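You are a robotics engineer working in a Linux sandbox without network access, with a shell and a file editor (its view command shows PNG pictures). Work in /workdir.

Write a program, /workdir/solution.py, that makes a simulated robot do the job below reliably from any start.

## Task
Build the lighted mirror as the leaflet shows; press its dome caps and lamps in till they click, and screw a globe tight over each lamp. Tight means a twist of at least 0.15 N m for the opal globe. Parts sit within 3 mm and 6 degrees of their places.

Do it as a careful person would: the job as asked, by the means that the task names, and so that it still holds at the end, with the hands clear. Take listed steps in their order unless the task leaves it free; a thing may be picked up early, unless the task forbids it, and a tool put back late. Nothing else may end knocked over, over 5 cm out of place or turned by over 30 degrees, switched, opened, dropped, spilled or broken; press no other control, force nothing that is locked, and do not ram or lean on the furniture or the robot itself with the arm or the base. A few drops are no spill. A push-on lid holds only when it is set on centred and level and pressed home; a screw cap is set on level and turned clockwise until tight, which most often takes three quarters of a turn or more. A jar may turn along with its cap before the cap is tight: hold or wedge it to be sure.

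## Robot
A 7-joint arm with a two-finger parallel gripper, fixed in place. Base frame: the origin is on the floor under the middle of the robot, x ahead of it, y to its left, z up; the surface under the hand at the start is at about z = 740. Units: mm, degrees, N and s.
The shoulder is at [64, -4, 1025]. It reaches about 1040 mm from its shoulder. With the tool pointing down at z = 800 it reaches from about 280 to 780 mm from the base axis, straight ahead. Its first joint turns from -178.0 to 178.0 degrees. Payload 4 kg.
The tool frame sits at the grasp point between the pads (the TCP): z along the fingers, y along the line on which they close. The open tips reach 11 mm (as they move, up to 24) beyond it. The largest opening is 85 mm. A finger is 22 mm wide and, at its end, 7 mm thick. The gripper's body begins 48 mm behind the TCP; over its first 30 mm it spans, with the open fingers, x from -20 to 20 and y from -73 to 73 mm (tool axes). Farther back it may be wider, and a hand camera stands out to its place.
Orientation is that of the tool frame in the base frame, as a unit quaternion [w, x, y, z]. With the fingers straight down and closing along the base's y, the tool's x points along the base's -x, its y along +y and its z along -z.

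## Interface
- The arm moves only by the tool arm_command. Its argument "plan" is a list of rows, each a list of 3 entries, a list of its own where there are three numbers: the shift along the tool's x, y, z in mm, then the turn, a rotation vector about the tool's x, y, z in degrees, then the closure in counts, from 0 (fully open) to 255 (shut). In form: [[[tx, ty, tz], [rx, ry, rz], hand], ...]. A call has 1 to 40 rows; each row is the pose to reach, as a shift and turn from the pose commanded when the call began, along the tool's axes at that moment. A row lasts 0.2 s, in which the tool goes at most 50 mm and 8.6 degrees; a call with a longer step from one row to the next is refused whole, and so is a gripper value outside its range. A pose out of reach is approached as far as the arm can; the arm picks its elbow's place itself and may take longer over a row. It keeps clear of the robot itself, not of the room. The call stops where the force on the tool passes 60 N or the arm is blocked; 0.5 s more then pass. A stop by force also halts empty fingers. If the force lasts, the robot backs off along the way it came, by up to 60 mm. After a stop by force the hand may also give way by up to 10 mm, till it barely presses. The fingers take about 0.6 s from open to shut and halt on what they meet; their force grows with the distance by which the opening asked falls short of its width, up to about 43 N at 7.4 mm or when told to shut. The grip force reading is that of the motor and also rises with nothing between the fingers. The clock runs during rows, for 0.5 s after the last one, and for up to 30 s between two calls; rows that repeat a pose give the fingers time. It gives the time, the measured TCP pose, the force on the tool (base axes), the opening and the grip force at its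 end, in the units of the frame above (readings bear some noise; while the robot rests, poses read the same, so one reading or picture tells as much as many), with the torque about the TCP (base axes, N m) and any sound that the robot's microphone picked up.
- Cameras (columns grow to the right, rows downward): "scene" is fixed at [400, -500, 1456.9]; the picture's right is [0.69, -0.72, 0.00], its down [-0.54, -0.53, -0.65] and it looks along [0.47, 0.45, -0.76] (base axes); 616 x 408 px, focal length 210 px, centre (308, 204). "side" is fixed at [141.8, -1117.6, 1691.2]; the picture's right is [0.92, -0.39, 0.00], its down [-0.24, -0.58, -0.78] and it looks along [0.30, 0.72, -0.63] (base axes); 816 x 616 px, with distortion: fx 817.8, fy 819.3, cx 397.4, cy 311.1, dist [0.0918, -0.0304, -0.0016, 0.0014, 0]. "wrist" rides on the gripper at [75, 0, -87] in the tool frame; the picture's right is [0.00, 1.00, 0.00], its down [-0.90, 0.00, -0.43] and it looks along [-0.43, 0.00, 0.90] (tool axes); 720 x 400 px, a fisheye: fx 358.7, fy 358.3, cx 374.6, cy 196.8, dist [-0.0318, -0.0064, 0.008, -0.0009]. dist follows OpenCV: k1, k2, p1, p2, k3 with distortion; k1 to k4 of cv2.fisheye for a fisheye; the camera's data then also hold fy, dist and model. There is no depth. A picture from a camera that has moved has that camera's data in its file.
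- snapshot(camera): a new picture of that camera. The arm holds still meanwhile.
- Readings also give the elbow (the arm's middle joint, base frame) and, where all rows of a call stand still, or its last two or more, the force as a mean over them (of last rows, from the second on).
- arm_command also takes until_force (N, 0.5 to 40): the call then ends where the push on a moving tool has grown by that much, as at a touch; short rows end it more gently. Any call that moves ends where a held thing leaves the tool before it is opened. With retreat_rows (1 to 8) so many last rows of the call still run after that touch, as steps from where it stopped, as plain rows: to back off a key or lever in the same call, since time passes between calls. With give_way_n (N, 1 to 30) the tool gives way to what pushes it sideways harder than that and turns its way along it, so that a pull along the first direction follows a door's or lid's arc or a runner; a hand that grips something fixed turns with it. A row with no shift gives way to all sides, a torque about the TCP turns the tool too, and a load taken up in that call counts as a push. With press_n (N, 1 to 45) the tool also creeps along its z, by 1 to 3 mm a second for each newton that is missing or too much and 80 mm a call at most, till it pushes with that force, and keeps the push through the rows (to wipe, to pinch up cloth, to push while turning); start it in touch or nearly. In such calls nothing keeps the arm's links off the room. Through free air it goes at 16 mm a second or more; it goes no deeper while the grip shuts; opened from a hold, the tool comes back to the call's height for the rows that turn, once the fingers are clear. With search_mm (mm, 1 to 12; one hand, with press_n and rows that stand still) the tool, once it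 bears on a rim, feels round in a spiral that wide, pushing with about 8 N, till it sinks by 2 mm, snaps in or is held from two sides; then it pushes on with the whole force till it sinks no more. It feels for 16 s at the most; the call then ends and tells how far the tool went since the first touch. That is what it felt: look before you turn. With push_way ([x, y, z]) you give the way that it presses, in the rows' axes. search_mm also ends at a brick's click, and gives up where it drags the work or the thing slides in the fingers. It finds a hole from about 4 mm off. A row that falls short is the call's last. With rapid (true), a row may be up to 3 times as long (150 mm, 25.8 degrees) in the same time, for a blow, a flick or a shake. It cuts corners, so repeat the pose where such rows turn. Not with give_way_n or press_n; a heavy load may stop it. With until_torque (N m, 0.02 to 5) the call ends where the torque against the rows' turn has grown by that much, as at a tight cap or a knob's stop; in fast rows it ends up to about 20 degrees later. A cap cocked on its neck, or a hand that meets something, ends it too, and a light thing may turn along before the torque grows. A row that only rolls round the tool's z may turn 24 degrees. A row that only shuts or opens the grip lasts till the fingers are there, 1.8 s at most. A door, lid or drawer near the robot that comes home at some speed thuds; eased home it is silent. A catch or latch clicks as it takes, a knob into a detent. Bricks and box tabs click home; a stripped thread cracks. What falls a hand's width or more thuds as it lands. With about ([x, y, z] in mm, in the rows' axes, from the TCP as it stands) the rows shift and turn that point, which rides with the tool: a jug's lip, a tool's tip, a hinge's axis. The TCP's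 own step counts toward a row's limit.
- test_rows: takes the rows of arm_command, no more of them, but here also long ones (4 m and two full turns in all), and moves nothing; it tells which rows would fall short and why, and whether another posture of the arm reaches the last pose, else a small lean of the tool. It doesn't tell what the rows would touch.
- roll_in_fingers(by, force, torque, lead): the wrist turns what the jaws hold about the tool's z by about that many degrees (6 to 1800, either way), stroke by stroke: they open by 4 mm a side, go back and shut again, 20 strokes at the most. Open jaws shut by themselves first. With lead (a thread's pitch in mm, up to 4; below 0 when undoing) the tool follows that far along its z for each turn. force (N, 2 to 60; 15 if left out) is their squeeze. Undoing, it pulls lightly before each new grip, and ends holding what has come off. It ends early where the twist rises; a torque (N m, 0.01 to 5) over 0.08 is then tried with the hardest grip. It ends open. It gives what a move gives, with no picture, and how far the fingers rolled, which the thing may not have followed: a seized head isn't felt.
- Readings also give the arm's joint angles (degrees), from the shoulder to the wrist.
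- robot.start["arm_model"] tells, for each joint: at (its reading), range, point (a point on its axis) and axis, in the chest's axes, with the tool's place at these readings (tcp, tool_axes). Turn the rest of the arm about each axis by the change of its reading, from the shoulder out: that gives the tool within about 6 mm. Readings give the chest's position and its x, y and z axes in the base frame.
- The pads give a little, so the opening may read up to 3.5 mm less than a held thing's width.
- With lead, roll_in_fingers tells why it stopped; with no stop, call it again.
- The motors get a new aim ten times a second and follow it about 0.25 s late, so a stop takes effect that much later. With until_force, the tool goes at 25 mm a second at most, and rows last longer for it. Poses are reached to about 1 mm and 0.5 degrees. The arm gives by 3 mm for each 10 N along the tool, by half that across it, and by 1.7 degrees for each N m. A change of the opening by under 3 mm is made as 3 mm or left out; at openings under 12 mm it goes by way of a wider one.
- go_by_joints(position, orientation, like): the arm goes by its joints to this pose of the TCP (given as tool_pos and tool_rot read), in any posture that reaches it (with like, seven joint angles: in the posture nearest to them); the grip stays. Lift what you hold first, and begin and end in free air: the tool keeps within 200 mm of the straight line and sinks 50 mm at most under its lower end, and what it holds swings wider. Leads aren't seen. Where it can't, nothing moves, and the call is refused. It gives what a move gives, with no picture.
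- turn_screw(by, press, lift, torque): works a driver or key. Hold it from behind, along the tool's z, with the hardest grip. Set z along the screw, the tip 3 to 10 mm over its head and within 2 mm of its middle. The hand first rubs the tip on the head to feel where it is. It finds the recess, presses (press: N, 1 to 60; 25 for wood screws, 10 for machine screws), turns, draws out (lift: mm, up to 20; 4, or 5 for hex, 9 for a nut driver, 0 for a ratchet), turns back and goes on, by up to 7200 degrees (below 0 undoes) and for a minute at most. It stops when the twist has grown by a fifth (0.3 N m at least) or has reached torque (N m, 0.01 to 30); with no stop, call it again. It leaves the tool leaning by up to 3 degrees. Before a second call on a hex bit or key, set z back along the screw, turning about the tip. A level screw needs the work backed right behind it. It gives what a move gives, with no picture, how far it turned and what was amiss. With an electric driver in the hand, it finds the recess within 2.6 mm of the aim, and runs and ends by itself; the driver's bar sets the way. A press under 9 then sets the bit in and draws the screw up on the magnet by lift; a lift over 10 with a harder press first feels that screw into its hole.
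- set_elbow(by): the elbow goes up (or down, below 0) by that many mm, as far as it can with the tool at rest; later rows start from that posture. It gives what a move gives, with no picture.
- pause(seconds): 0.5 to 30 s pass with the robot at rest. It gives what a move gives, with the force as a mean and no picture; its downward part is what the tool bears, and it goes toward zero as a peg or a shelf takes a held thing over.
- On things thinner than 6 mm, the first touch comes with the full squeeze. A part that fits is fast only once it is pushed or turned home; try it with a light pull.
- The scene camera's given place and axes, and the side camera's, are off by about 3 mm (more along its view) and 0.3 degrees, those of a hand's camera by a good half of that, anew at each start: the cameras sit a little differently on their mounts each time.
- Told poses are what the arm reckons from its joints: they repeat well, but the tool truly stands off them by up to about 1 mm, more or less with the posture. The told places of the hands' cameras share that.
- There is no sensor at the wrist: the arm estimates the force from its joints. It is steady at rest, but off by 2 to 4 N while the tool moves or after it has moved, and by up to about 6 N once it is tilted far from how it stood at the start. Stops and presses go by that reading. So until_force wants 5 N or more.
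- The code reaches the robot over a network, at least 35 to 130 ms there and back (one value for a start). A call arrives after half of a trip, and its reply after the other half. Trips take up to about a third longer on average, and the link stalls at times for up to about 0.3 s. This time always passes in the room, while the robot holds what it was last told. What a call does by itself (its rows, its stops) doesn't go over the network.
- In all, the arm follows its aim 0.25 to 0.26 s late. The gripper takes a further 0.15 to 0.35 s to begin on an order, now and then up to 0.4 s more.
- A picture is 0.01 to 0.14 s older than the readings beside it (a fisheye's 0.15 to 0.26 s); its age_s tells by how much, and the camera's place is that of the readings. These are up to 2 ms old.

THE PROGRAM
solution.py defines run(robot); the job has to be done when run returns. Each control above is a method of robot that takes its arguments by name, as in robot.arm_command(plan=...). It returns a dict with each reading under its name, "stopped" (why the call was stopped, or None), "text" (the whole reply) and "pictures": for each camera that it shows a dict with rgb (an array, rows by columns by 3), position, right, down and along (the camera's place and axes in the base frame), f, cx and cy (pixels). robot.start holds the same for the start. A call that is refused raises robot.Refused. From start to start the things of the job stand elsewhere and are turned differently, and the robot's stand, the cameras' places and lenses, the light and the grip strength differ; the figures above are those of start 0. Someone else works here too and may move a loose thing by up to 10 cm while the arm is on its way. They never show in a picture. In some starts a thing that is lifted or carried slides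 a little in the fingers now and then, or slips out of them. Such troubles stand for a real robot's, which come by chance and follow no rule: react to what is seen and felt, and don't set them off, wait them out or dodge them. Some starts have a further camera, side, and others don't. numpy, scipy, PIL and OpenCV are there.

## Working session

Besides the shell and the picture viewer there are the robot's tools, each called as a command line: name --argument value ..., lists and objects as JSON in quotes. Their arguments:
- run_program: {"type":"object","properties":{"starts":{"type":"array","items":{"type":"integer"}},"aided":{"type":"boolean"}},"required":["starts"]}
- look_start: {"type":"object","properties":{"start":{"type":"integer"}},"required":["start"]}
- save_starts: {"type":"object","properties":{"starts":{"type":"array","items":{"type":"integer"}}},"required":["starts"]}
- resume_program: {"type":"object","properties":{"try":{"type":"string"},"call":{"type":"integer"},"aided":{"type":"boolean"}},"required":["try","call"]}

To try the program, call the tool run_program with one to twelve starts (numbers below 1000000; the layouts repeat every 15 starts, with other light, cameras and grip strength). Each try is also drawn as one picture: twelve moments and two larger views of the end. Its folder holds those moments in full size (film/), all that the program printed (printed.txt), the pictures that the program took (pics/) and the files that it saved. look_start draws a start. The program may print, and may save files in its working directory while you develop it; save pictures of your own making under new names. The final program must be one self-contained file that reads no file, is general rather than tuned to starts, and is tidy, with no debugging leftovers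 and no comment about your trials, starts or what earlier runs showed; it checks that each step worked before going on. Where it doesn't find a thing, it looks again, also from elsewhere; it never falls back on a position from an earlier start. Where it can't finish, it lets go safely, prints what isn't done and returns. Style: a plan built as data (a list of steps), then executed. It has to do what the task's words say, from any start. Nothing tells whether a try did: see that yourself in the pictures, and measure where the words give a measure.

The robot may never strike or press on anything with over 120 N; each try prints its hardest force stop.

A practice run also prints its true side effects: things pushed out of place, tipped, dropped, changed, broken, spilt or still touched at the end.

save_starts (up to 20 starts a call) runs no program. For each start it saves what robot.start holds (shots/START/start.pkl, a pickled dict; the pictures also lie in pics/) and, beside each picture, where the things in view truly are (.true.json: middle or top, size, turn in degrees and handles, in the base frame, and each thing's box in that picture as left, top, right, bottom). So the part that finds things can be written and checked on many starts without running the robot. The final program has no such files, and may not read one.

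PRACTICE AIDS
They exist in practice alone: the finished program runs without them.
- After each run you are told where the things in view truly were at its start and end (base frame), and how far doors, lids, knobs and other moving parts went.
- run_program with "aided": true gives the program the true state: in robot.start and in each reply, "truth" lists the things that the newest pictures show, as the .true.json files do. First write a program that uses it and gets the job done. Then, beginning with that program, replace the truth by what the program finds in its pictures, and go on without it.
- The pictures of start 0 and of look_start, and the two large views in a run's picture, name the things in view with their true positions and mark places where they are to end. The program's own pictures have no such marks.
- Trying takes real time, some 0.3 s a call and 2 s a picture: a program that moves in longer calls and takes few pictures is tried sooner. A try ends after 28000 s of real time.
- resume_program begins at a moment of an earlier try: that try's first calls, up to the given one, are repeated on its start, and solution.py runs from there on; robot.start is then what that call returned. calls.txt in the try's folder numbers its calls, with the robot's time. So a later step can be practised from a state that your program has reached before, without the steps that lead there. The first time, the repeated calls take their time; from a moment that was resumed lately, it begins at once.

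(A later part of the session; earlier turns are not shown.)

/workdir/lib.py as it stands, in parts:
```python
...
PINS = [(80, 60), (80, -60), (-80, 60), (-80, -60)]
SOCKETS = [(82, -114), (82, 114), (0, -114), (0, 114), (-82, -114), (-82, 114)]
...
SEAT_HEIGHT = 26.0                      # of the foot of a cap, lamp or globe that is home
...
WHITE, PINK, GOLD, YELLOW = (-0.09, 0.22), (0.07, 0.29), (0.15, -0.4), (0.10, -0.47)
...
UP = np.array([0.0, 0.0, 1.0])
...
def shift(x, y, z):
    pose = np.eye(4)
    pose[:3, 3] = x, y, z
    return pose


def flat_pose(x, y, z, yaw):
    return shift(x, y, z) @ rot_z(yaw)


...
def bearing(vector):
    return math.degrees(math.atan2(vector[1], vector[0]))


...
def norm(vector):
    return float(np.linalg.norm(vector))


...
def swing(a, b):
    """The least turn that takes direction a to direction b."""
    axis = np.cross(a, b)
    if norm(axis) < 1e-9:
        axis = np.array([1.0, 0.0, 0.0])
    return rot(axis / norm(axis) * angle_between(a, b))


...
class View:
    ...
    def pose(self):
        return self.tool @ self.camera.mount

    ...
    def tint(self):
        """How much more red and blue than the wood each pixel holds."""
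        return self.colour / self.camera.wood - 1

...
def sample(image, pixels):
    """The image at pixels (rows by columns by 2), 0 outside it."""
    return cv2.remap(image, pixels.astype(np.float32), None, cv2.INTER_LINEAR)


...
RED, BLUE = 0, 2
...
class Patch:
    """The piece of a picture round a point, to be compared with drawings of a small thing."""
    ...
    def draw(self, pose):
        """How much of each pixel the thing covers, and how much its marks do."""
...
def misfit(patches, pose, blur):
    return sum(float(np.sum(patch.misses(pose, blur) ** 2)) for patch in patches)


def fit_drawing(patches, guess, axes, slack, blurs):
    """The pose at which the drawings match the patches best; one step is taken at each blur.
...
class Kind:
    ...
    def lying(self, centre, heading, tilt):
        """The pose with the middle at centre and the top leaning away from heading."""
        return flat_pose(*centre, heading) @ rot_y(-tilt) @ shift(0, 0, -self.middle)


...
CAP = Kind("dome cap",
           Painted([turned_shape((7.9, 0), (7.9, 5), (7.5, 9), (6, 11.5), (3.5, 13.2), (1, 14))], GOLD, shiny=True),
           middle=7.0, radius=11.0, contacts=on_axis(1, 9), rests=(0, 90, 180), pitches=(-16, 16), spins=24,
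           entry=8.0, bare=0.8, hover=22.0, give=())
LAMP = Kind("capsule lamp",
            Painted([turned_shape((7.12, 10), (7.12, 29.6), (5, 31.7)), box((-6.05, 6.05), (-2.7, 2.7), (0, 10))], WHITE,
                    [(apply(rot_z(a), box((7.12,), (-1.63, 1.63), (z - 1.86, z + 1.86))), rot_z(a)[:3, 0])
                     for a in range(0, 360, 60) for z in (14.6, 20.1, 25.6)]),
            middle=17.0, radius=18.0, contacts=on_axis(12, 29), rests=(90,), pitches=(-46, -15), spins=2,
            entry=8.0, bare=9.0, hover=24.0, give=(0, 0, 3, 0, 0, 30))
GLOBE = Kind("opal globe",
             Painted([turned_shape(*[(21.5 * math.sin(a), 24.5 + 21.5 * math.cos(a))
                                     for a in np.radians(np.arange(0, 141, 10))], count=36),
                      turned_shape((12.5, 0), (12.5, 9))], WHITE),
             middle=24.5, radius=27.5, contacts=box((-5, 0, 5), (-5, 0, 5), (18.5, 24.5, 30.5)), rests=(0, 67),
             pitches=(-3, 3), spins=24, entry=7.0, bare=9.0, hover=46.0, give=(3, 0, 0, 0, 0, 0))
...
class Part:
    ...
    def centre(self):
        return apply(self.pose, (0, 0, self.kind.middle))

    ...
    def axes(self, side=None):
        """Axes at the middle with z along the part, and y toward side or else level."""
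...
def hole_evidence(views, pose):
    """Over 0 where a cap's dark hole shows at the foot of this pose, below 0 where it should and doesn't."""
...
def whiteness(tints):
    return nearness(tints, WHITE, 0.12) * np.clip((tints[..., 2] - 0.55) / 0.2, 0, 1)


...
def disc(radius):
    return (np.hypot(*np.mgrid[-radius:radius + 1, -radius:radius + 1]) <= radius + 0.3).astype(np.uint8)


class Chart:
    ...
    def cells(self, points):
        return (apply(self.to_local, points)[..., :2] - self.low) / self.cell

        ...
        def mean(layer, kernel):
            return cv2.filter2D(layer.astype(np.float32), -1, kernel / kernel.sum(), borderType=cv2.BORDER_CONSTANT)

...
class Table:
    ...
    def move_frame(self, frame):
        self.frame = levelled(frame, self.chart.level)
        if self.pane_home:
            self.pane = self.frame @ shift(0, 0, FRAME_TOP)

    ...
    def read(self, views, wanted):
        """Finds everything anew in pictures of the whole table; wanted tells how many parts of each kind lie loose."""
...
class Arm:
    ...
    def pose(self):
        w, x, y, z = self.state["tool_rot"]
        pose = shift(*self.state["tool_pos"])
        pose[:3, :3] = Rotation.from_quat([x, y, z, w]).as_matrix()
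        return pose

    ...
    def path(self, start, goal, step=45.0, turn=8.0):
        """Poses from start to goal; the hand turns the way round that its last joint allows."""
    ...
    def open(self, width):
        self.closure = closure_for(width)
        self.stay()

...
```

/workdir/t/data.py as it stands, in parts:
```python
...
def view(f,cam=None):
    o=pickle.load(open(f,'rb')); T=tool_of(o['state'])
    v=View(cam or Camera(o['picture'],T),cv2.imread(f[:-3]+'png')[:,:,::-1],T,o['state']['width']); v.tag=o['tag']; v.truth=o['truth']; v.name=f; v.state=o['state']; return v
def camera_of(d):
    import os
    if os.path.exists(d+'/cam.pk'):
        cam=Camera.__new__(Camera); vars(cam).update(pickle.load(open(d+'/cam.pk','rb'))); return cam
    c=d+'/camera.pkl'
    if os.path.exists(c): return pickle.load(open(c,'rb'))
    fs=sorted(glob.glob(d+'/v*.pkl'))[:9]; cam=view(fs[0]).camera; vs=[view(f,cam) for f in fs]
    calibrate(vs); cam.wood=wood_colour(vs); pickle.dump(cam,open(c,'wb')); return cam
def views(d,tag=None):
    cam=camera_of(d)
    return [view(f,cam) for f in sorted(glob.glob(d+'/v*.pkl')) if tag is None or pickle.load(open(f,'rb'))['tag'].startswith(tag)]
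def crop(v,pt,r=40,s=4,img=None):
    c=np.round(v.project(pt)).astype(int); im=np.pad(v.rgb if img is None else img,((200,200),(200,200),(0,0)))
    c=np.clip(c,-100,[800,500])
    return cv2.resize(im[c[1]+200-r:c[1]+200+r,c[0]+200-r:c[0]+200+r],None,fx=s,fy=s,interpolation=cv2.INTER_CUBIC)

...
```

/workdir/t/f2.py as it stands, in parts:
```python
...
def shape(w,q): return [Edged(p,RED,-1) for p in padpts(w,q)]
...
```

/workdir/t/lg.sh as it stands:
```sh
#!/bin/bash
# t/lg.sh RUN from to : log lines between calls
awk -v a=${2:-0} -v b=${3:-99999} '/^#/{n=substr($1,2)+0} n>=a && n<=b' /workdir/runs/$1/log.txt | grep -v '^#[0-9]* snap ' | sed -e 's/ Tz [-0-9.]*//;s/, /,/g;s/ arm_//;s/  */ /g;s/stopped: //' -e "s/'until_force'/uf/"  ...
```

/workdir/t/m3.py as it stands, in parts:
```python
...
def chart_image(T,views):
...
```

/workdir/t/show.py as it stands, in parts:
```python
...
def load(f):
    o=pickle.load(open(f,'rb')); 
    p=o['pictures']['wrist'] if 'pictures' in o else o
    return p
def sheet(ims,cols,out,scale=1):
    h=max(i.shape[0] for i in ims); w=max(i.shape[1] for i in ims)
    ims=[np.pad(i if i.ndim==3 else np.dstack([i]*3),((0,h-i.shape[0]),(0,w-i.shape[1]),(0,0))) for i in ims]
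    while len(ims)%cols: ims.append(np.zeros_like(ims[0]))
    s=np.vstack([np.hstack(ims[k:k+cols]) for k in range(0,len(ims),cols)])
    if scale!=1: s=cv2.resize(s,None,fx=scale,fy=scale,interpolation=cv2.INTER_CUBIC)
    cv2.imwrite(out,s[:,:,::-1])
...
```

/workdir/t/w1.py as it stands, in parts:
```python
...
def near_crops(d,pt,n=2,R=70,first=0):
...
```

```bash
cd /workdir && W=330 t/lg.sh 015_start12 666 674 | sed 's/ r[0-9]* / /;s/ j \[[-0-9,]*\]//'; echo; W=330 t/lg.sh 015_start14 237 243 | sed 's/ r[0-9]* / /;s/ j \[[-0-9,]*\]//'; echo; grep -h search_mm runs/015_start*/log.txt | sed 's/.*\] //' | cut -c1-200 | sed 's/[0-9.]* mm/N mm/g' | sort | uniq -c; W=250 t/lg.sh 015_start4 209 213 | sed 's/ r[0-9]* / /;s/ j \[[-0-9,]*\]//'
```

```text
#667 20 t 1235.8 [522.0,-49.3,823.9] F [0.1,-0.1,1.9] w 13.6
= truth-hold in tool axes [ 0.4 -0.5 2.3] tilt 2 (mine 0.1) yaw 89.0 (mine 89.9)
= frame fit 0.89 [-1.22 -0.12 0.85] [ 0.02 -0.04 0.08] dTRUE [ -0.2 0.8 -16.2] tilt 0 yaw -90.0
#669 3 t 1237.2 [520.7,-50.2,816.9] F [0.3,-0.4,2.3] w 13.6
= present (-82,-114) at [-78.6 -95.4 60.7] head 79 pitch -45
#670 13 {uf: 7.0} t 1239.5 [521.8,-49.2,808.6] F [-0.3,1.8,1.7] w 13.6 stopped in row 8: TOUCH
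= lowered 7.9 [0.6 0.5]
#671 10 {'press_n': 10,'search_mm': 3} t 1256.9 [519.2,-46.6,801.0] F [0.9,1.3,9.6] w 14.1 the tool went since the first touch: [-2.5,2.7,-2.4]
#672 23 {uf: 26} t 1261.9 [520.3,-46.8,792.0] F [0.4,1.2,4.9] w 14.1 stopped in row 22: TOUCH
= lowered -9.0 [ 1.1 -0.2]
#673 30 {uf: 38} t 1266.0 [520.9,-46.6,791.8] F [-1.4,1.5,4.5] w 14.1 stopped in row 17: TOUCH
= lowered -0.2 [1.7 0. ]
!!! TROUBLE the capsule lamp did not click
#674 5 t 1267.7 [521.7,-46.0,830.0] F [-0.1,0.9,0.3] w 14.1
= rest 4.76 at [-193.6 -346.9 25.7] head -120 pitch 44
!!! #675 test would fall short: row 13,14 (row 13: joint 7 at its end (1 is at the shoulder); short by 1.0 mm and 20.0 degrees; another posture of the arm reaches the last pose)

#238 23 t 447.0 [679.2,23.4,825.6] F [-1.4,-0.5,-2.2] w 14.0
= truth-hold in tool axes [ 0. -0.4 -0.3] tilt 2 (mine 0.1) yaw 88.0 (mine -93.3)
= frame fit 0.74 [ 0.3 -2.01 -0.22] [ 0.16 0.26 -0.24] dTRUE [ -0.3 -1.3 -17.2] tilt 0 yaw -93.0
#240 3 t 448.3 [680.5,21.5,817.1] F [-0.4,0.9,-0.7] w 14.0
= present (82,114) at [ 75.9 129.8 61.6] head 110 pitch -39
#241 13 {uf: 7.0} t 450.7 [679.6,21.2,810.1] F [0.3,-0.8,-1.1] w 14.0 stopped in row 9: TOUCH
= lowered 8.5 [-0.5 0.4]
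#242 10 {'press_n': 10,'search_mm': 3} t 458.3 [676.9,13.0,809.2] F [2.3,-1.8,3.9] w 14.0 the tool went since the first touch: [-2.7,-8.3,-0.7]
!!! TROUBLE the hand has slid off the place
#243 5 t 459.9 [675.3,13.6,843.9] F [0.1,0.9,-2.8] w 14.0
= rest 4.53 at [-152.6 -228. 23.9] head -116 pitch 50
!!! #244 test would fall short: row 13,14,15,16,17 (row 13: joint 7 at its end (1 is at the shoulder); short by 2.0 mm and 57.0 degrees; another posture of the arm reaches the last pose)

     12 stopped in row 10: it sank and bears again, or is held from two sides; the commanded pose is now the measured one
      2 stopped in row 9: it sank and bears again, or is held from two sides; the commanded pose is now the measured one
      1 the tool went since the first touch: [-2.5, 2.7, -2.4]
      1 the tool went since the first touch: [-2.6, 0.7, -0.4]
      1 the tool went since the first touch: [-2.7, -8.3, -0.7]
      1 the tool went since the first touch: [0.2, 0.2, -1.0]
      1 the tool went since the first touch: [0.3, 0.2, -1.2]
#209 3 t 376.5 [698.7,-257.4,805.9] F [-2.3,-0.2,3.0] w 16.0
= present (80,-60) at [ 78.7 -59.4 52.1] head -15 pitch 0
#210 13 {uf: 7.0} t 379.6 [699.1,-257.1,791.0] F [-2.8,0.6,4.0] w 16.0
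= lowered -1.1 [ 0.1 -0.3]
#211 23 {uf: 26} t 383.7 [699.0,-256.9,790.0] F [-3.5,0.7,5.2] w 16.0 stopped in row 17: TOUCH
= lowered -0.1 [ 0. -0.1]
#212 30 {uf: 38} t 389.2 [699.5,-256.9,791.0] F [-3.6,0.4,6.3] w 16.0 stopped in row 25: TOUCH
= lowered 1.0 [ 0.5 -0.1]
!!! TROUBLE the dome cap did not click
#213 5 t 390.7 [699.1,-257.4,829.1] F [-0.7,0.7,2.7] w 16.0
= rest 2.15 at [-239.4 -165.8 24.7] head 1 pitch 0
```

```bash
cd /workdir && f(){ W=190 t/lg.sh $1 $2 $3 | grep '^= insp\|^= grasp\|!!! TR\|STEP\|^= rest' | sed 's/capsule //;s/dome //;s/opal //;s/ skew.* \(True\|False\)/ \1/;s/ yaw.*//' | cut -c1-130; }; echo S9; grep -n 'STEP\|TROUBLE' runs/015_start9/log.txt | head -8;  f 015_start9 100 190; echo S14; f 015_start14 383 470; echo S3; W=190 t/lg.sh 015_start3 157 166; echo S6; grep -B4 'fell short of' runs/015_start6/log.txt | cut -c1-250
```

```text
S9
1:=== STEP lay_pane None call 0
49:=== STEP press_in dome cap call 39
79:=== STEP press_in dome cap call 61
109:=== STEP press_in dome cap call 83
143:=== STEP press_in dome cap call 108
319:!!! TROUBLE could not get a good hold of a dome cap
371:=== STEP press_in capsule lamp call 299
431:=== STEP press_in capsule lamp call 346
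=== STEP press_in cap call 108
= inspected lamp [-143.8 27.1 7.2] tilt 89.6 like 0.90 dTRUE [0.8 1.9 0.2] tilt 90
= grasp 4.58 at [-147. 26.4 24. ] head -10 pitch 0 open 49 hold [ 3. -1.15 16.82] alpha -0.0 False
= rest 1.66 at [-159.1 -243.5 24. ] head 60 pitch 0
= inspected lamp [-158.7 -241.6 7.4] tilt 91.4 like 0.93 dTRUE [-1.3 1.3 0.4] tilt 90
= grasp 3.09 at [-161.8 -239.9 25. ] head -29 pitch 0 open 32 hold [ 3.5 -0. 17.59] alpha -91.4 False
= rest 1.50 at [-160. -318.1 24.9] head 0 pitch -1
= inspected lamp [-155.9 -317.7 7.4] tilt 91.1 like 0.92 dTRUE [-0.9 0.3 0.4] tilt 90
= grasp 3.09 at [-159.4 -317.7 25. ] head 0 pitch 0 open 32 hold [ 3.5 0. 17.62] alpha -91.1 False
= rest 1.55 at [-160.5 -238.1 24.4] head 0 pitch -1
= inspected lamp [-156.8 -237.5 7.4] tilt 91.2 like 0.90 dTRUE [-0.4 0.4 0.4] tilt 90
= grasp 3.09 at [-160.3 -237.5 25. ] head 0 pitch 0 open 32 hold [ 3.5 -0. 17.6] alpha -91.2 False
= rest 1.50 at [-160.8 -318.1 24.4] head 0 pitch -1
S14
=== STEP press_in lamp call 383
!!! TROUBLE the lamp is not where it was
= inspected globe [ 73.8 272.7 32.5] tilt 0.0 like 0.98 dTRUE [ 80.3 -24.9 1.5] tilt 0
= grasp 3.03 at [ 73.8 272.7 41.4] head 2 pitch 0 open 61 hold [-0. 0. 8.86] alpha 0.0 True
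= rest 1.54 at [-200.3 -240.7 33.7] head 2 pitch 0
= inspected globe [-198.9 -241.4 24.5] tilt 0.0 like 0.99 dTRUE [-218.9 -523.9 -6.5] tilt 0
= grasp 3.00 at [-198.9 -241.4 33.4] head 2 pitch 0 open 61 hold [0. 0. 8.86] alpha 0.0 True
= rest 1.53 at [-240.3 -320.7 33.6] head 2 pitch 0
= inspected globe [ -7.2 292.5 32.5] tilt 0.0 like 0.99 dTRUE [ 0.5 -0.9 1.5] tilt 0
= grasp 3.00 at [ -7.2 292.5 41.4] head 32 pitch 0 open 60 hold [0. 0. 8.86] alpha -0.0 True
S3
#157 3 t 292.6 r578 [544.7,295.4,795.6] F [0.1,0.5,-1.2] w 31.9 j [18,52,-25,78,24,55,70]
#158 12 {uf: 7.0} t 295.5 r580 [544.4,295.6,764.6] F [-0.4,0.8,-0.4] w 31.9 j [18,55,-24,79,25,52,69]
= lowered -0.4 [-0. 0.]
#159 1 t 296.7 r581 [544.4,295.7,764.7] F [-0.4,0.7,-0.4] w 0.0 j [18,55,-24,79,25,52,69]
!!! TROUBLE what the hand held has slipped out
#160 1 t 297.8 r583 [544.5,295.6,764.7] F [-0.3,0.7,-0.5] w 7.9 j [18,55,-24,79,25,52,69]
#161 6 t 299.6 r584 [544.6,295.9,814.9] F [-0.1,0.1,-1.1] w 7.9 j [18,51,-26,77,24,57,71]
#163 14 t 303.1 r587 [445.3,265.0,1021.9] F [0.5,0.0,0.1] w 85.2 j [26,17,-11,93,4,61,-3]
#166 12 t 306.3 r591 [486.7,-111.3,1022.1] F [-0.2,0.3,-1.0] w 85.2 j [-6,12,11,98,-3,60,3]
S6
#153 arm_ 1  t 288.9 r534 [674.5, -159.4, 793.1] F [0.8, -3.8, -2.3] Tz -0.1 w 23.8 j [5, 63, 4, 64, 40, 65, 62]
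#154 arm_ 5  t 290.4 r535 [674.8, -158.5, 838.0] F [1.1, -3.4, -2.0] Tz -0.34 w 23.8 j [5, 59, 4, 63, 39, 69, 65]
=== STEP press_in capsule lamp call 154
#156 arm_ 17  t 297.9 r549 [376.6, 344.6, 824.1] F [-0.3, -0.2, -1.7] Tz -0.25 w 85.3 j [44, 37, -5, 99, 5, 44, -16]
!!! TROUBLE the arm fell short of a pose
```

```bash
cd /workdir && cat > t/m5.py <<'E'
# later survey offline: RUN survey_index x y z
from t.m3 import *
import lib
def state(d,k,ncap=4,nlamp=5):
    T,vs,t=read(d); T.pane_home=True; T.move_frame(T.frame)
    for at in PINS[:ncap]: T.seated[CAP,at]=flat_pose(*at,SEAT_HEIGHT,0)
    for at in SOCKETS[:nlamp]: T.seated[LAMP,at]=flat_pose(*at,SEAT_HEIGHT,90)
    return T,views(d,'survey')[9*k:9*k+9]
if __name__=='__main__':
  ims=[]
  for a in sys.argv[1:]:
    d,k,*pt=a.split(','); d='runs/'+d; pt=np.array(pt,float); T,vs=state(d,int(k))
    m0=lib.measure; s0=lib.spots_of
    def m(kind,views,c):
        r=m0(kind,views,c)
        if kind is LAMP: print('  measure',c.round(),len(views),'->',r.centre.round(),round(r.likeness,2))
        return r
    def s(kind,chart,tints,region,count):
        r=s0(kind,chart,tints,region,count)
        if kind is LAMP:
            print('spots',[chart.ground[c][:2].round().tolist() for c in r]); i,j=np.round(chart.cells(pt)).astype(int)
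            w=cv2.morphologyEx(whiteness(tints), cv2.MORPH_CLOSE, disc(2))
            ims.append(cv2.resize((np.dstack([w,w*region,region*.3])[i-40:i+40,j-40:j+40]*255).astype(np.uint8),None,fx=4,fy=4,interpolation=0))
        return r
    lib.measure=m; lib.spots_of=s
    T.read(vs,{CAP:0,LAMP:1,GLOBE:6}); lib.measure=m0; lib.spots_of=s0
    im=chart_image(T,vs); c=T.chart.cells(pt)*2; r,cc=int(im.shape[0]-c[0]),int(im.shape[1]-c[1]); ims.append(cv2.resize(im[r-80:r+80,cc-80:cc+80][::-1,::-1].copy(),None,fx=2,fy=2))
  sheet(ims,4,'v/a.png')
E
python3 -m t.m5 015_start3,2,547,175,755 015_start12,9,498,299,755 015_start14,2,490,325,747 015_start14,7,490,325,747
```

```text
spots [[626.0, -215.0], [626.0, -189.0], [550.0, 170.0]]
  measure [ 626. -215.  773.] 3 -> [ 643. -204.  772.] 0.23
  measure [ 626. -189.  773.] 3 -> [ 643. -190.  776.] 0.15
  measure [550. 170. 755.] 3 -> [560. 172. 758.] 0.84
spots [[622.0, 68.0], [620.0, 104.0], [620.0, 8.0]]
  measure [622.  68. 773.] 3 -> [635.  68. 783.] 0.26
  measure [620. 104. 773.] 3 -> [632. 108. 771.] 0.0
  measure [620.   8. 773.] 3 -> [634.  10. 788.] 0.22
spots [[572.0, -67.0], [571.0, -163.0], [570.0, -137.0]]
  measure [572. -67. 773.] 3 -> [588. -69. 783.] 0.03
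  measure [ 571. -163.  773.] 3 -> [ 588. -163.  775.] 0.39
  measure [ 570. -137.  773.] 3 -> [ 584. -142.  776.] 0.28
spots [[909.0, -861.0], [867.0, 96.0], [397.0, 117.0]]
  measure [ 909. -861.  747.] 1 -> [ 919. -856.  746.] 0.49
  measure [397. 117. 747.] 3 -> [390. 127. 750.] 0.5
```

View /workdir/v/a.png

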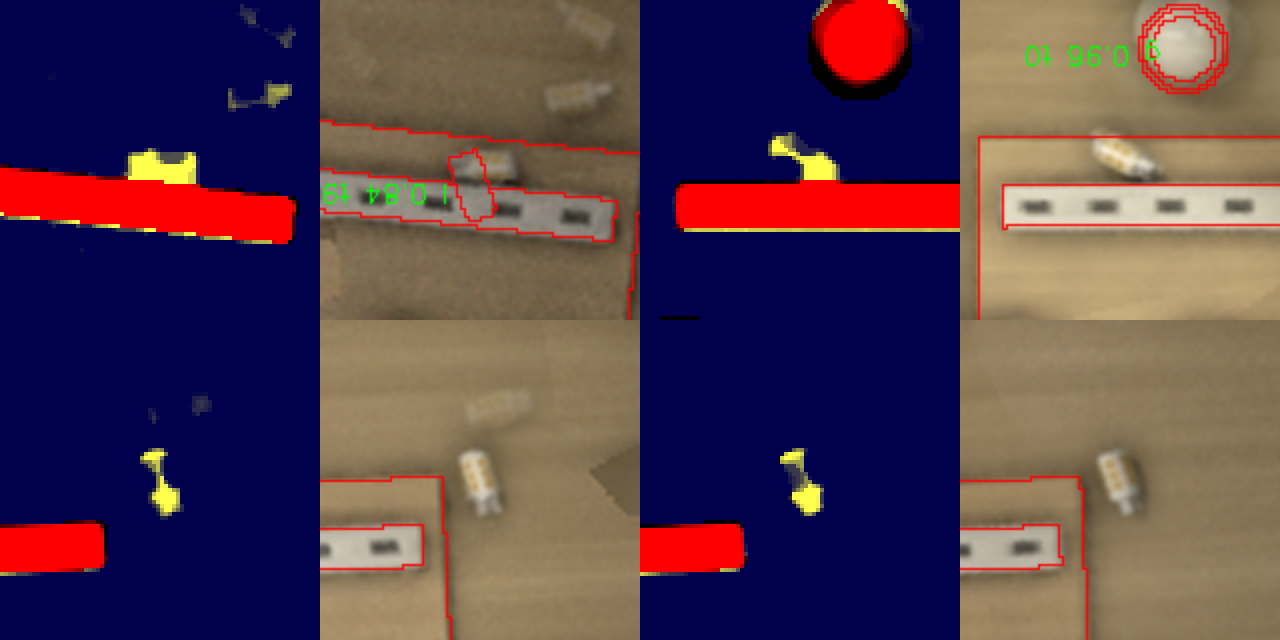

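```bash
cd /workdir && grep -n '= table\|TROUBLE' runs/015_start1/log.txt | cut -c1-250 | sed 's/mount \[[^]]*\]//;s/capsule //g;s/dome //g;s/opal //g;s/array//g'; grep -n 'inspected dome' runs/015_start12/log.txt runs/015_start7/log.txt | cut -c6-150; python3 - <<'P'
from t.w1 import *
ims=near_crops('runs/015_start1',np.array([649,-129,773.]),n=4,R=60,first=56)
fs=sorted(glob.glob('runs/015_start1/v*.pkl')); cam=camera_of('runs/015_start1'); pt=np.array([649,-129,773.]); k=0
for f in fs:
    if 56<int(f[-8:-4])<90:
        v=view(f,cam)
        if v.tag=='survey' and v.at(v.clear,[pt])[0] and k<4: k+=1; im=crop(v,pt,50,3); ims.append(np.clip(im*1.3,0,255).astype(np.uint8))
sheet(ims,4,'v/a.png')
P
```

```text
25:= table [ 596.6 -106.3  740. ] [('cap', 4, 4), ('lamp', 6, 6), ('globe', 6, 6)] []  weak []
68:!!! TROUBLE the arm stopped in row 17: the held thing left the tool; the commanded pose is now the measured one
90:= table [ 596.5 -106.2  740. ] [('cap', 4, 4), ('lamp', 6, 6), ('globe', 6, 6)] []  weak [('cap', ([ 54. , -22.5,  29.5]), 0.62)]
125:!!! TROUBLE the cap is not where it was
147:= table [ 596.4 -106.5  740. ] [('cap', 2, 3), ('lamp', 6, 6), ('globe', 6, 6)] []  weak []
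162:!!! TROUBLE the arm stopped in row 5: the held thing left the tool; the commanded pose is now the measured one
184:= table [ 596.2 -106.5  740. ] [('cap', 2, 3), ('lamp', 6, 6), ('globe', 6, 6)] []  weak []
269:!!! TROUBLE no cap in sight
292:= table [ 596.5 -106.8  740. ] [('cap', 1, 1), ('lamp', 6, 6), ('globe', 6, 6)] []  weak [('cap', ([ 53.6, -22.5,  31.6]), 0.36)]
297:!!! TROUBLE the cap is not where it was
319:= table [ 595.8 -106.9  740. ] [('cap', 1, 1), ('lamp', 6, 6), ('globe', 6, 6)] []  weak [('cap', ([ 54.2, -23.6,  27.8]), 0.57)]
495:!!! TROUBLE could not get a good hold of a cap
518:= table [ 596.7 -106.6  740. ] [('cap', 0, 1), ('lamp', 6, 6), ('globe', 6, 6)] []  weak []
519:!!! TROUBLE no cap in sight
541:= table [ 596.3 -106.6  740. ] [('cap', 0, 1), ('lamp', 6, 6), ('globe', 6, 6)] []  weak []
542:!!! TROUBLE no cap in sight
564:= table [ 596.5 -106.2  740. ] [('cap', 1, 1), ('lamp', 6, 6), ('globe', 6, 6)] []  weak [('cap', ([ 53.8, -22.7,  30.9]), 0.35)]
569:!!! TROUBLE the cap is not where it was
015_start12/log.txt:54:= inspected dome cap [-179.3 -253.8    7. ] tilt 0.0 like 0.94 dTRUE [ 0.4 -0.7  0. ] tilt 0 yaw 144.0
015_start12/log.txt:84:= inspected dome cap [ -98.1 -493.7    7. ] tilt 0.0 like 0.86 dTRUE [-0.5 -0.7  0. ] tilt 0 yaw 33.0
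015_start12/log.txt:125:= inspected dome cap [  71.5 -427.1    7. ] tilt 0.0 like 0.97 dTRUE [ 0.2 -0.2  0. ] tilt 0 yaw 42.0
015_start12/log.txt:159:= inspected dome cap [  43.2 -463.4    7. ] tilt 0.0 like 0.97 dTRUE [ 0.1 -0.1  0. ] tilt 0 yaw 21.0
015_start12/log.txt:189:= inspected dome cap [  37.6 -262.4   15.9] tilt 0.0 like 0.89 dTRUE [ 0.4  0.8 -0.1] tilt 90 yaw -154.0
015_start12/log.txt:249:= inspected dome cap [-197.4 -354.5    7.1] tilt 0.0 like 0.92 dTRUE [-0.4  0.6 -0.9] tilt 90 yaw -150.0
015_start12/log.txt:304:= inspected dome cap [-202.9 -356.4    7.3] tilt 0.0 like 0.89 dTRUE [ 0.3  0.5 -0.7] tilt 90 yaw -177.0
015_start12/log.txt:345:= inspected dome cap [-140.  -268.2    7. ] tilt 0.0 like 0.95 dTRUE [-0. -0.  0.] tilt 0 yaw 178.0
015_start7/log.txt:55:= inspected dome cap [ 169.9 -345.8    7. ] tilt 0.0 like 0.99 dTRUE [-0.6 -0.3  0. ] tilt 0 yaw 159.0
015_start7/log.txt:85:= inspected dome cap [-123.6 -460.2    7. ] tilt 0.0 like 0.98 dTRUE [-0.1  0.4  0. ] tilt 0 yaw -26.0
015_start7/log.txt:115:= inspected dome cap [  44.9 -371.1   15. ] tilt 0.0 like 0.97 dTRUE [0.1 0.1 0. ] tilt 0 yaw 128.0
015_start7/log.txt:145:= inspected dome cap [-100.8 -268.7    7. ] tilt 180.0 like 0.96 dTRUE [-0.5 -0.2  0. ] tilt 180 yaw 13.0
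015_start7/log.txt:173:= inspected dome cap [-158.3 -244.1    7. ] tilt 0.0 like 0.94 dTRUE [-1.7 -1.2 -1. ] tilt 90 yaw 150.0
015_start7/log.txt:229:= inspected dome cap [-190.9 -240.3    7.9] tilt 90.0 like 0.99 dTRUE [-0.5 -0.4 -0.1] tilt 90 yaw 180.0
015_start7/log.txt:253:= inspected dome cap [-155.8 -241.     7. ] tilt 0.0 like 0.98 dTRUE [-0.4 -0.4  0. ] tilt 0 yaw 100.0
```

View /workdir/v/a.png

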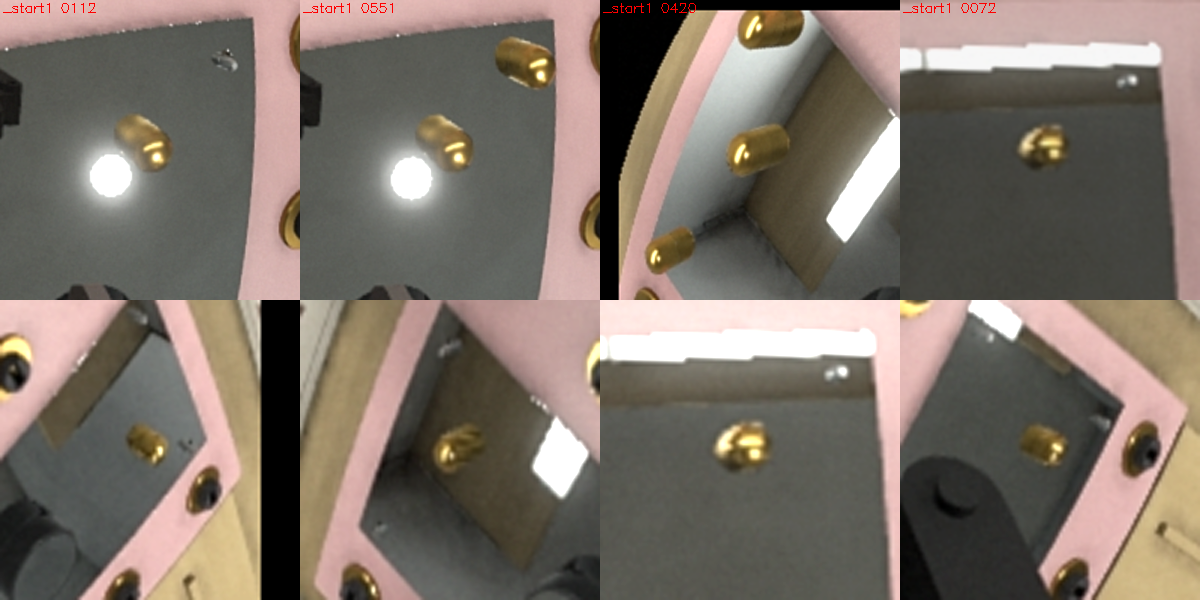

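```bash
cd /workdir && cat > t/c4.py <<'E'
# all cap inspections with truth -> cache
from t.data import *
import os
def cases(pattern='runs/01[2-9]_start*',kind='cap'):
    out=[]
    for d in sorted(glob.glob(pattern)):
        if not os.path.exists(d+'/cam.pk'): continue
        fs=sorted(glob.glob(d+'/v*.pkl')); tags=[pickle.load(open(f,'rb')) for f in fs]
        i=0
        while i<len(fs)-1:
            t=tags[i]['tag']
            if t.startswith('part '+kind) and tags[i+1]['tag']==t:
                c=np.array(t.split()[2:],float); ts=[x for x in (tags[i+1]['truth'] or []) if kind in x['name']]
                if ts:
                    x=min(ts,key=lambda x:norm(x['centre']-c))
                    if norm(x['centre']-c)<14: out.append((d,fs[i:i+2]+([fs[i+2]] if i+2<len(fs) and tags[i+2]['tag']=='hover' else []),c,x))
                i+=2
            else: i+=1
    return out
if __name__=='__main__':
    C=cases(); print(len(C),[ (c[0][-7:],c[3]['tilt']) for c in C if c[3]['tilt']>20]); ims=[]
    for d,fs,c,x in [c for c in C if c[3]['tilt']>20][:6]+[c for c in C if c[3]['tilt']<20][5::12][:2]:
        cam=camera_of(d)
        for f in (fs+fs[-1:])[:3]:
            v=view(f,cam); im=cv2.resize(crop(v,np.array(x['centre'],float),int(16*360/norm(v.eye-c)),1),(200,200),interpolation=cv2.INTER_CUBIC); im=np.clip(im*(150/np.percentile(im,70)),0,255).astype(np.uint8)
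            cv2.putText(im,'%s t%d'%(d[-7:],x['tilt']),(3,12),0,.45,(255,0,0)); ims.append(im)
    sheet(ims,6,'v/a.png')
E
python3 -m t.c4
```

```text
70 [('start12', 90), ('start12', 90), ('start12', 90), ('_start7', 180), ('_start7', 90), ('_start7', 90)]
```

View /workdir/v/a.png

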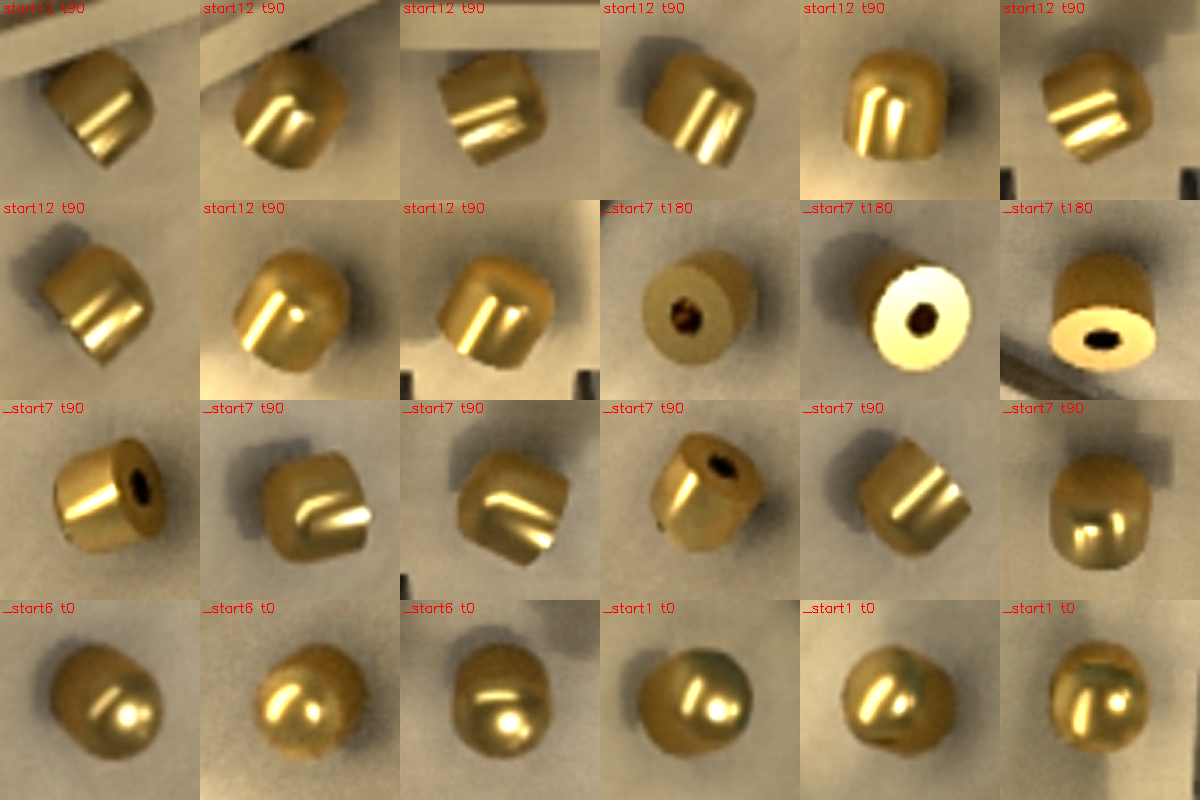

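```bash
cd /workdir && cat > t/c5.py <<'E'
from t.c4 import *
import lib
P0=Patch.__init__
def make(thr,lo):
    def init(self,view,shape,point,radius):
        P0(self,view,shape,point,radius)
        if thr:
            pixels = np.dstack(np.meshgrid(np.arange(self.size), np.arange(self.size))) + self.corner
            t=sample(view.tint,pixels); g=np.clip((-t[...,1]-lo)/(thr-lo),0,1); g[sample(view.rgb[...,RED],pixels)>225]=1
            g=cv2.GaussianBlur(g,(0,0),.6)
            self.tint=g[...,None]*np.float32(GOLD); self.behind=self.tint*0.5
    return init
def costs(views,centre):
    patches=[Patch(v,CAP.look,centre,CAP.radius+12) for v in views]
    def fitted(pose,blurs):
        lies=abs(pose[2,2])<.9
        return fit_drawing(patches,pose,Part(CAP,pose).axes(),(4,6,6,20*lies,0,0),blurs)
    up=fitted(fitted(CAP.lying(centre,0,0),(4,4,3,2,1.5)),(2,1.2,.7,.7)); c=Part(CAP,up).centre
    inv=fitted(CAP.lying(c+.8*UP,0,180),(2,1.5,1.2,.7,.7))
    gs=sorted([CAP.lying(c+.5*UP,h,90)@shift(0,0,1) for h in range(0,360,20)],key=lambda p:misfit(patches,p,1.5))[:3]
    ly=min((fitted(p,(2,1.5,1.2,.7,.7)) for p in gs),key=lambda p:misfit(patches,p,.7))
    return [misfit(patches,p,.7) for p in(up,ly,inv)],[hole_evidence(views,p) for p in(up,ly,inv)],up,ly
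C=cases(); V=[[view(f,camera_of(d)) for f in fs[:2]] for d,fs,c,x in C]
for thr,lo in((0,0),(.25,.08),(.3,.12),(.2,.1)):
    Patch.__init__=make(thr,lo); R=[];E=[]
    for (d,fs,c,x),vs in zip(C,V):
        k,h,up,ly=costs(vs,c); R.append((x['tilt'],k[1]/k[0],k[2]/k[0],k[0]-k[1],h[1],h[2]))
        if x['tilt']<20: E.append(Part(CAP,up).centre-x['centre'])
    R=np.array(R); u=R[R[:,0]<20]; print(thr,lo,'upright: ly/up min',np.sort(u[:,1])[:6].round(2),'inv/up',np.sort(u[:,2])[:4].round(2),'holes',(u[:,4]>0).sum(),(u[:,5]>0).sum(),'err',np.mean(E,0).round(2),np.std(E,0).round(2)); print(R[R[:,0]>20][:,[0,1,2,4,5]].round(2).tolist())
E
time python3 -m t.c5
```

```text
0 0 upright: ly/up min [0.89 0.91 0.94 0.94 0.95 0.99] inv/up [0.97 0.97 0.98 0.99] holes 0 0 err [-0.07 -0.03  1.24] [0.8  0.67 0.89]
[[90.0, 0.94, 0.98, 0.0, -1.0], [90.0, 0.93, 0.99, 0.0, -1.0], [90.0, 0.63, 0.99, 0.0, -1.0], [180.0, 1.08, 0.97, 0.0, 1.0], [90.0, 0.85, 1.0, 0.0, -1.0], [90.0, 0.7, 0.99, 0.0, -1.0]]
0.25 0.08 upright: ly/up min [0.78 0.79 0.85 0.85 0.86 1.22] inv/up [0.8  0.91 0.94 0.95] holes 0 0 err [-0.01 -0.    1.38] [0.7  0.62 0.58]
[[90.0, 0.95, 0.98, 0.0, -1.0], [90.0, 0.87, 0.99, 0.0, -1.0], [90.0, 0.98, 0.97, -1.0, -1.0], [180.0, 1.72, 0.82, 0.0, 1.0], [90.0, 0.49, 1.01, 0.0, -1.0], [90.0, 0.21, 1.0, 0.0, -1.0]]
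0.3 0.12 upright: ly/up min [0.79 0.82 0.86 0.87 0.88 1.05] inv/up [0.86 0.92 0.95 0.95] holes 0 0 err [-0.02  0.03  1.27] [0.67 0.58 0.55]
[[90.0, 0.9, 0.96, 0.0, -1.0], [90.0, 0.79, 0.99, 0.0, -1.0], [90.0, 0.94, 0.99, 0.0, -1.0], [180.0, 1.21, 0.81, 0.0, 1.0], [90.0, 0.51, 0.98, 0.0, -1.0], [90.0, 0.25, 1.0, 0.0, -1.0]]
0.2 0.1 upright: ly/up min [0.77 0.78 0.84 0.86 0.86 1.29] inv/up [0.83 0.89 0.94 0.96] holes 0 0 err [-0.01 -0.01  1.44] [0.72 0.65 0.58]
[[90.0, 0.96, 1.0, -1.0, -1.0], [90.0, 0.9, 0.98, 0.0, -1.0], [90.0, 1.02, 0.97, -1.0, -1.0], [180.0, 1.82, 0.83, 0.0, 1.0], [90.0, 0.5, 1.01, 0.0, -1.0], [90.0, 0.23, 1.0, 0.0, -1.0]]
real	1m9.017s
user	1m7.981s
sys	0m1.109s
```

```bash
cd /workdir && sed -i 's/^for thr,lo in((0,0).*/for thr,lo in(((0,0),(.25,.08),(.3,.12),(.2,.1)) if __name__=="__main__" else ()):/' t/c5.py && cat > t/c6.py <<'E'
from t.c5 import *
Patch.__init__=make(.25,.08); ims=[]
for (d,fs,c,x),vs in zip(C,V):
    k,h,up,ly=costs(vs,c)
    if (x['tilt']<20 and k[1]/k[0]<1) or (x['tilt']==90 and k[1]/k[0]>.8):
        for v in vs:
            p=Patch(v,CAP.look,c,CAP.radius+12); px=np.dstack(np.meshgrid(np.arange(p.size),np.arange(p.size)))+p.corner
            rgb=sample(v.rgb,px); g=(p.tint[...,1]/GOLD[1]); m=(np.dstack([g,p.draw(up)[0][...,0],p.draw(ly)[0][...,0]])*255).astype(np.uint8)
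            ims+=[cv2.resize(i,(150,150)) for i in(rgb,m)]
        cv2.putText(ims[-4],'%s t%d'%(d[-7:],x['tilt']),(3,12),0,.45,(255,0,0))
sheet(ims,8,'v/a.png')
E
python3 -m t.c6
```

```text
(no output)
```

View /workdir/v/a.png

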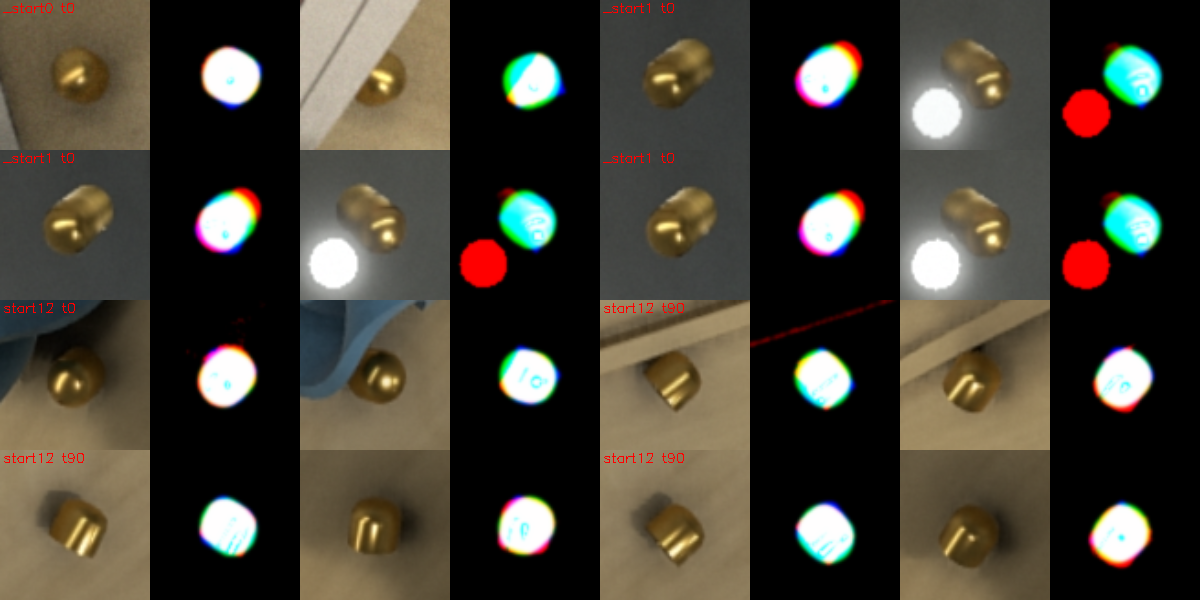

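```bash
cd /workdir && cat > t/c7.py <<'E'
from t.c5 import *
def make2(thr,lo):
    def init(self,view,shape,point,radius):
        P0(self,view,shape,point,radius)
        pixels = np.dstack(np.meshgrid(np.arange(self.size), np.arange(self.size))) + self.corner
        t=sample(view.tint,pixels)[...,1]; far=np.hypot(*(np.mgrid[:self.size,:self.size]-self.size/2))>.35*self.size
        base=np.clip(np.percentile(t[far],30),-.08,.2)
        g=np.clip((base-t-lo)/(thr-lo),0,1); g[(sample(view.rgb[...,1],pixels)>235)&(t<.25)]=1
        solid=cv2.morphologyEx((g>.5).astype(np.uint8),cv2.MORPH_OPEN,np.ones((2,2),np.uint8))
        closed=ndimage.binary_fill_holes(cv2.morphologyEx(solid,cv2.MORPH_CLOSE,disc(max(1,self.size//14))))
        g=np.maximum(g,cv2.erode(closed.astype(np.uint8),disc(1)))
        g=cv2.GaussianBlur(g.astype(np.float32),(0,0),.6)
        self.tint=g[...,None]*np.float32(GOLD); self.behind=self.tint*0.3
    return init
if __name__=='__main__':
  for thr,lo in((.25,.08),(.3,.12),(.2,.06)):
    Patch.__init__=make2(thr,lo); R=[];E=[]
    for (d,fs,c,x),vs in zip(C,V):
        if x['centre'][2]>765: continue
        k,h,up,ly=costs(vs,c); R.append((x['tilt'],k[1]/k[0],k[2]/k[0],k[0]-k[1],h[1],h[2]))
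        if x['tilt']<20: E.append(Part(CAP,up).centre-x['centre'])
    R=np.array(R); u=R[R[:,0]<20]; print(thr,lo,'upright: ly/up min',np.sort(u[:,1])[:6].round(2),'inv/up',np.sort(u[:,2])[:4].round(2),'holes',(u[:,4]>0).sum(),(u[:,5]>0).sum(),'err',np.mean(E,0).round(2),np.std(E,0).round(2)); print(R[R[:,0]>20][:,[0,1,2,4,5]].round(2).tolist())
E
time python3 -m t.c7
```

```text
0.25 0.08 upright: ly/up min [0.82 0.84 1.87 1.94 1.98 2.21] inv/up [0.71 0.87 1.01 1.01] holes 0 0 err [-0.18  0.03  1.53] [0.65 0.59 0.55]
[[90.0, 1.05, 0.99, -1.0, -1.0], [90.0, 0.85, 1.04, 0.0, -1.0], [90.0, 1.12, 1.01, -1.0, -1.0], [180.0, 2.4, 0.92, -1.0, 1.0], [90.0, 0.5, 1.06, 0.0, -1.0], [90.0, 0.31, 1.08, 0.0, -1.0]]
0.3 0.12 upright: ly/up min [0.81 0.82 1.59 1.7  1.72 1.91] inv/up [0.73 0.84 0.92 0.93] holes 0 0 err [-0.18  0.03  1.38] [0.63 0.59 0.54]
[[90.0, 0.96, 0.98, 0.0, -1.0], [90.0, 0.75, 1.01, 0.0, -1.0], [90.0, 1.01, 0.99, -1.0, -1.0], [180.0, 2.04, 0.78, 0.0, 1.0], [90.0, 0.44, 1.0, 0.0, -1.0], [90.0, 0.21, 1.05, 0.0, -1.0]]
0.2 0.06 upright: ly/up min [0.83 0.89 1.77 1.78 1.83 1.89] inv/up [0.95 0.97 1.   1.03] holes 0 0 err [-0.18  0.03  1.64] [0.66 0.6  0.57]
[[90.0, 1.09, 1.0, -1.0, -1.0], [90.0, 0.98, 1.06, 0.0, -1.0], [90.0, 1.2, 1.01, -1.0, -1.0], [180.0, 2.0, 0.97, -1.0, 1.0], [90.0, 0.59, 1.06, 0.0, -1.0], [90.0, 0.46, 1.06, 0.0, -1.0]]
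real	0m45.132s
user	0m44.608s
sys	0m0.688s
```

```bash
cd /workdir && cat > t/c8.py <<'E'
from t.c7 import *
def own(patches,pose):
    tot=0
    for p in patches:
        c=Part(CAP,pose).centre; axes=shift(*c)@swing(UP,p.view.eye-c)
        tot+=misfit([p],fit_drawing([p],pose,axes,(3,3,40,0,0,0),(1.2,.8)),.7)
    return tot
def costs2(views,centre):
    patches=[Patch(v,CAP.look,centre,CAP.radius+12) for v in views]
    def fitted(pose,blurs):
        lies=abs(pose[2,2])<.9
        return fit_drawing(patches,pose,Part(CAP,pose).axes(),(4,6,6,20*lies,0,0),blurs)
    up=fitted(fitted(CAP.lying(centre,0,0),(4,4,3,2,1.5)),(2,1.2,.7,.7)); c=Part(CAP,up).centre
    gs=sorted([CAP.lying(c+.5*UP,h,90)@shift(0,0,.8) for h in range(0,360,20)],key=lambda p:own(patches,p))[:2]
    ly=min(gs+[fitted(p,(1.2,.7)) for p in gs],key=lambda p:own(patches,p))
    return [own(patches,p) for p in(up,ly)],[hole_evidence(views,p) for p in(up,ly)],up,ly
if __name__=='__main__':
  for thr,lo in((.3,.12),(.36,.14)):
    Patch.__init__=make2(thr,lo); R=[];E=[]
    for (d,fs,c,x),vs in list(zip(C,V)):
        if x['centre'][2]>765: continue
        k,h,up,ly=costs2(vs,c); R.append((x['tilt'],k[1]/k[0],k[0],h[1],bearing(ly[:3,2]),x['yaw']))
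    R=np.array(R); u=R[R[:,0]<20]; print(thr,lo,'upright: ly/up min',np.sort(u[:,1])[:6].round(2),'k0',np.percentile(u[:,2],(50,90,100)).round(2)); print(R[R[:,0]>20].round(2))
E
time python3 -m t.c8
```

```text
0.3 0.12 upright: ly/up min [0.75 0.97 2.31 3.48 3.96 4.32] k0 [ 0.84  1.16 16.9 ]
[[  90.      0.49    5.81    0.    -59.04 -154.  ]
 [  90.      0.38    4.96    0.    -60.07 -150.  ]
 [  90.      0.45    4.1     0.    -86.5  -177.  ]
 [ 180.      1.94    2.63    0.     14.51   13.  ]
 [  90.      0.18    6.3     0.     60.67  150.  ]
 [  90.      0.38    3.53    0.     89.83  180.  ]]
0.36 0.14 upright: ly/up min [0.78 1.07 2.41 3.43 3.67 3.93] k0 [ 0.84  1.17 17.02]
[[  90.      0.49    5.92    0.    -59.27 -154.  ]
 [  90.      0.36    5.17    0.    -61.6  -150.  ]
 [  90.      0.44    4.52    0.    -85.34 -177.  ]
 [ 180.      1.97    2.62    0.     13.95   13.  ]
 [  90.      0.2     5.93    0.     60.99  150.  ]
 [  90.      0.36    4.01    0.     91.59  180.  ]]
real	0m50.844s
user	0m50.425s
sys	0m0.604s
```

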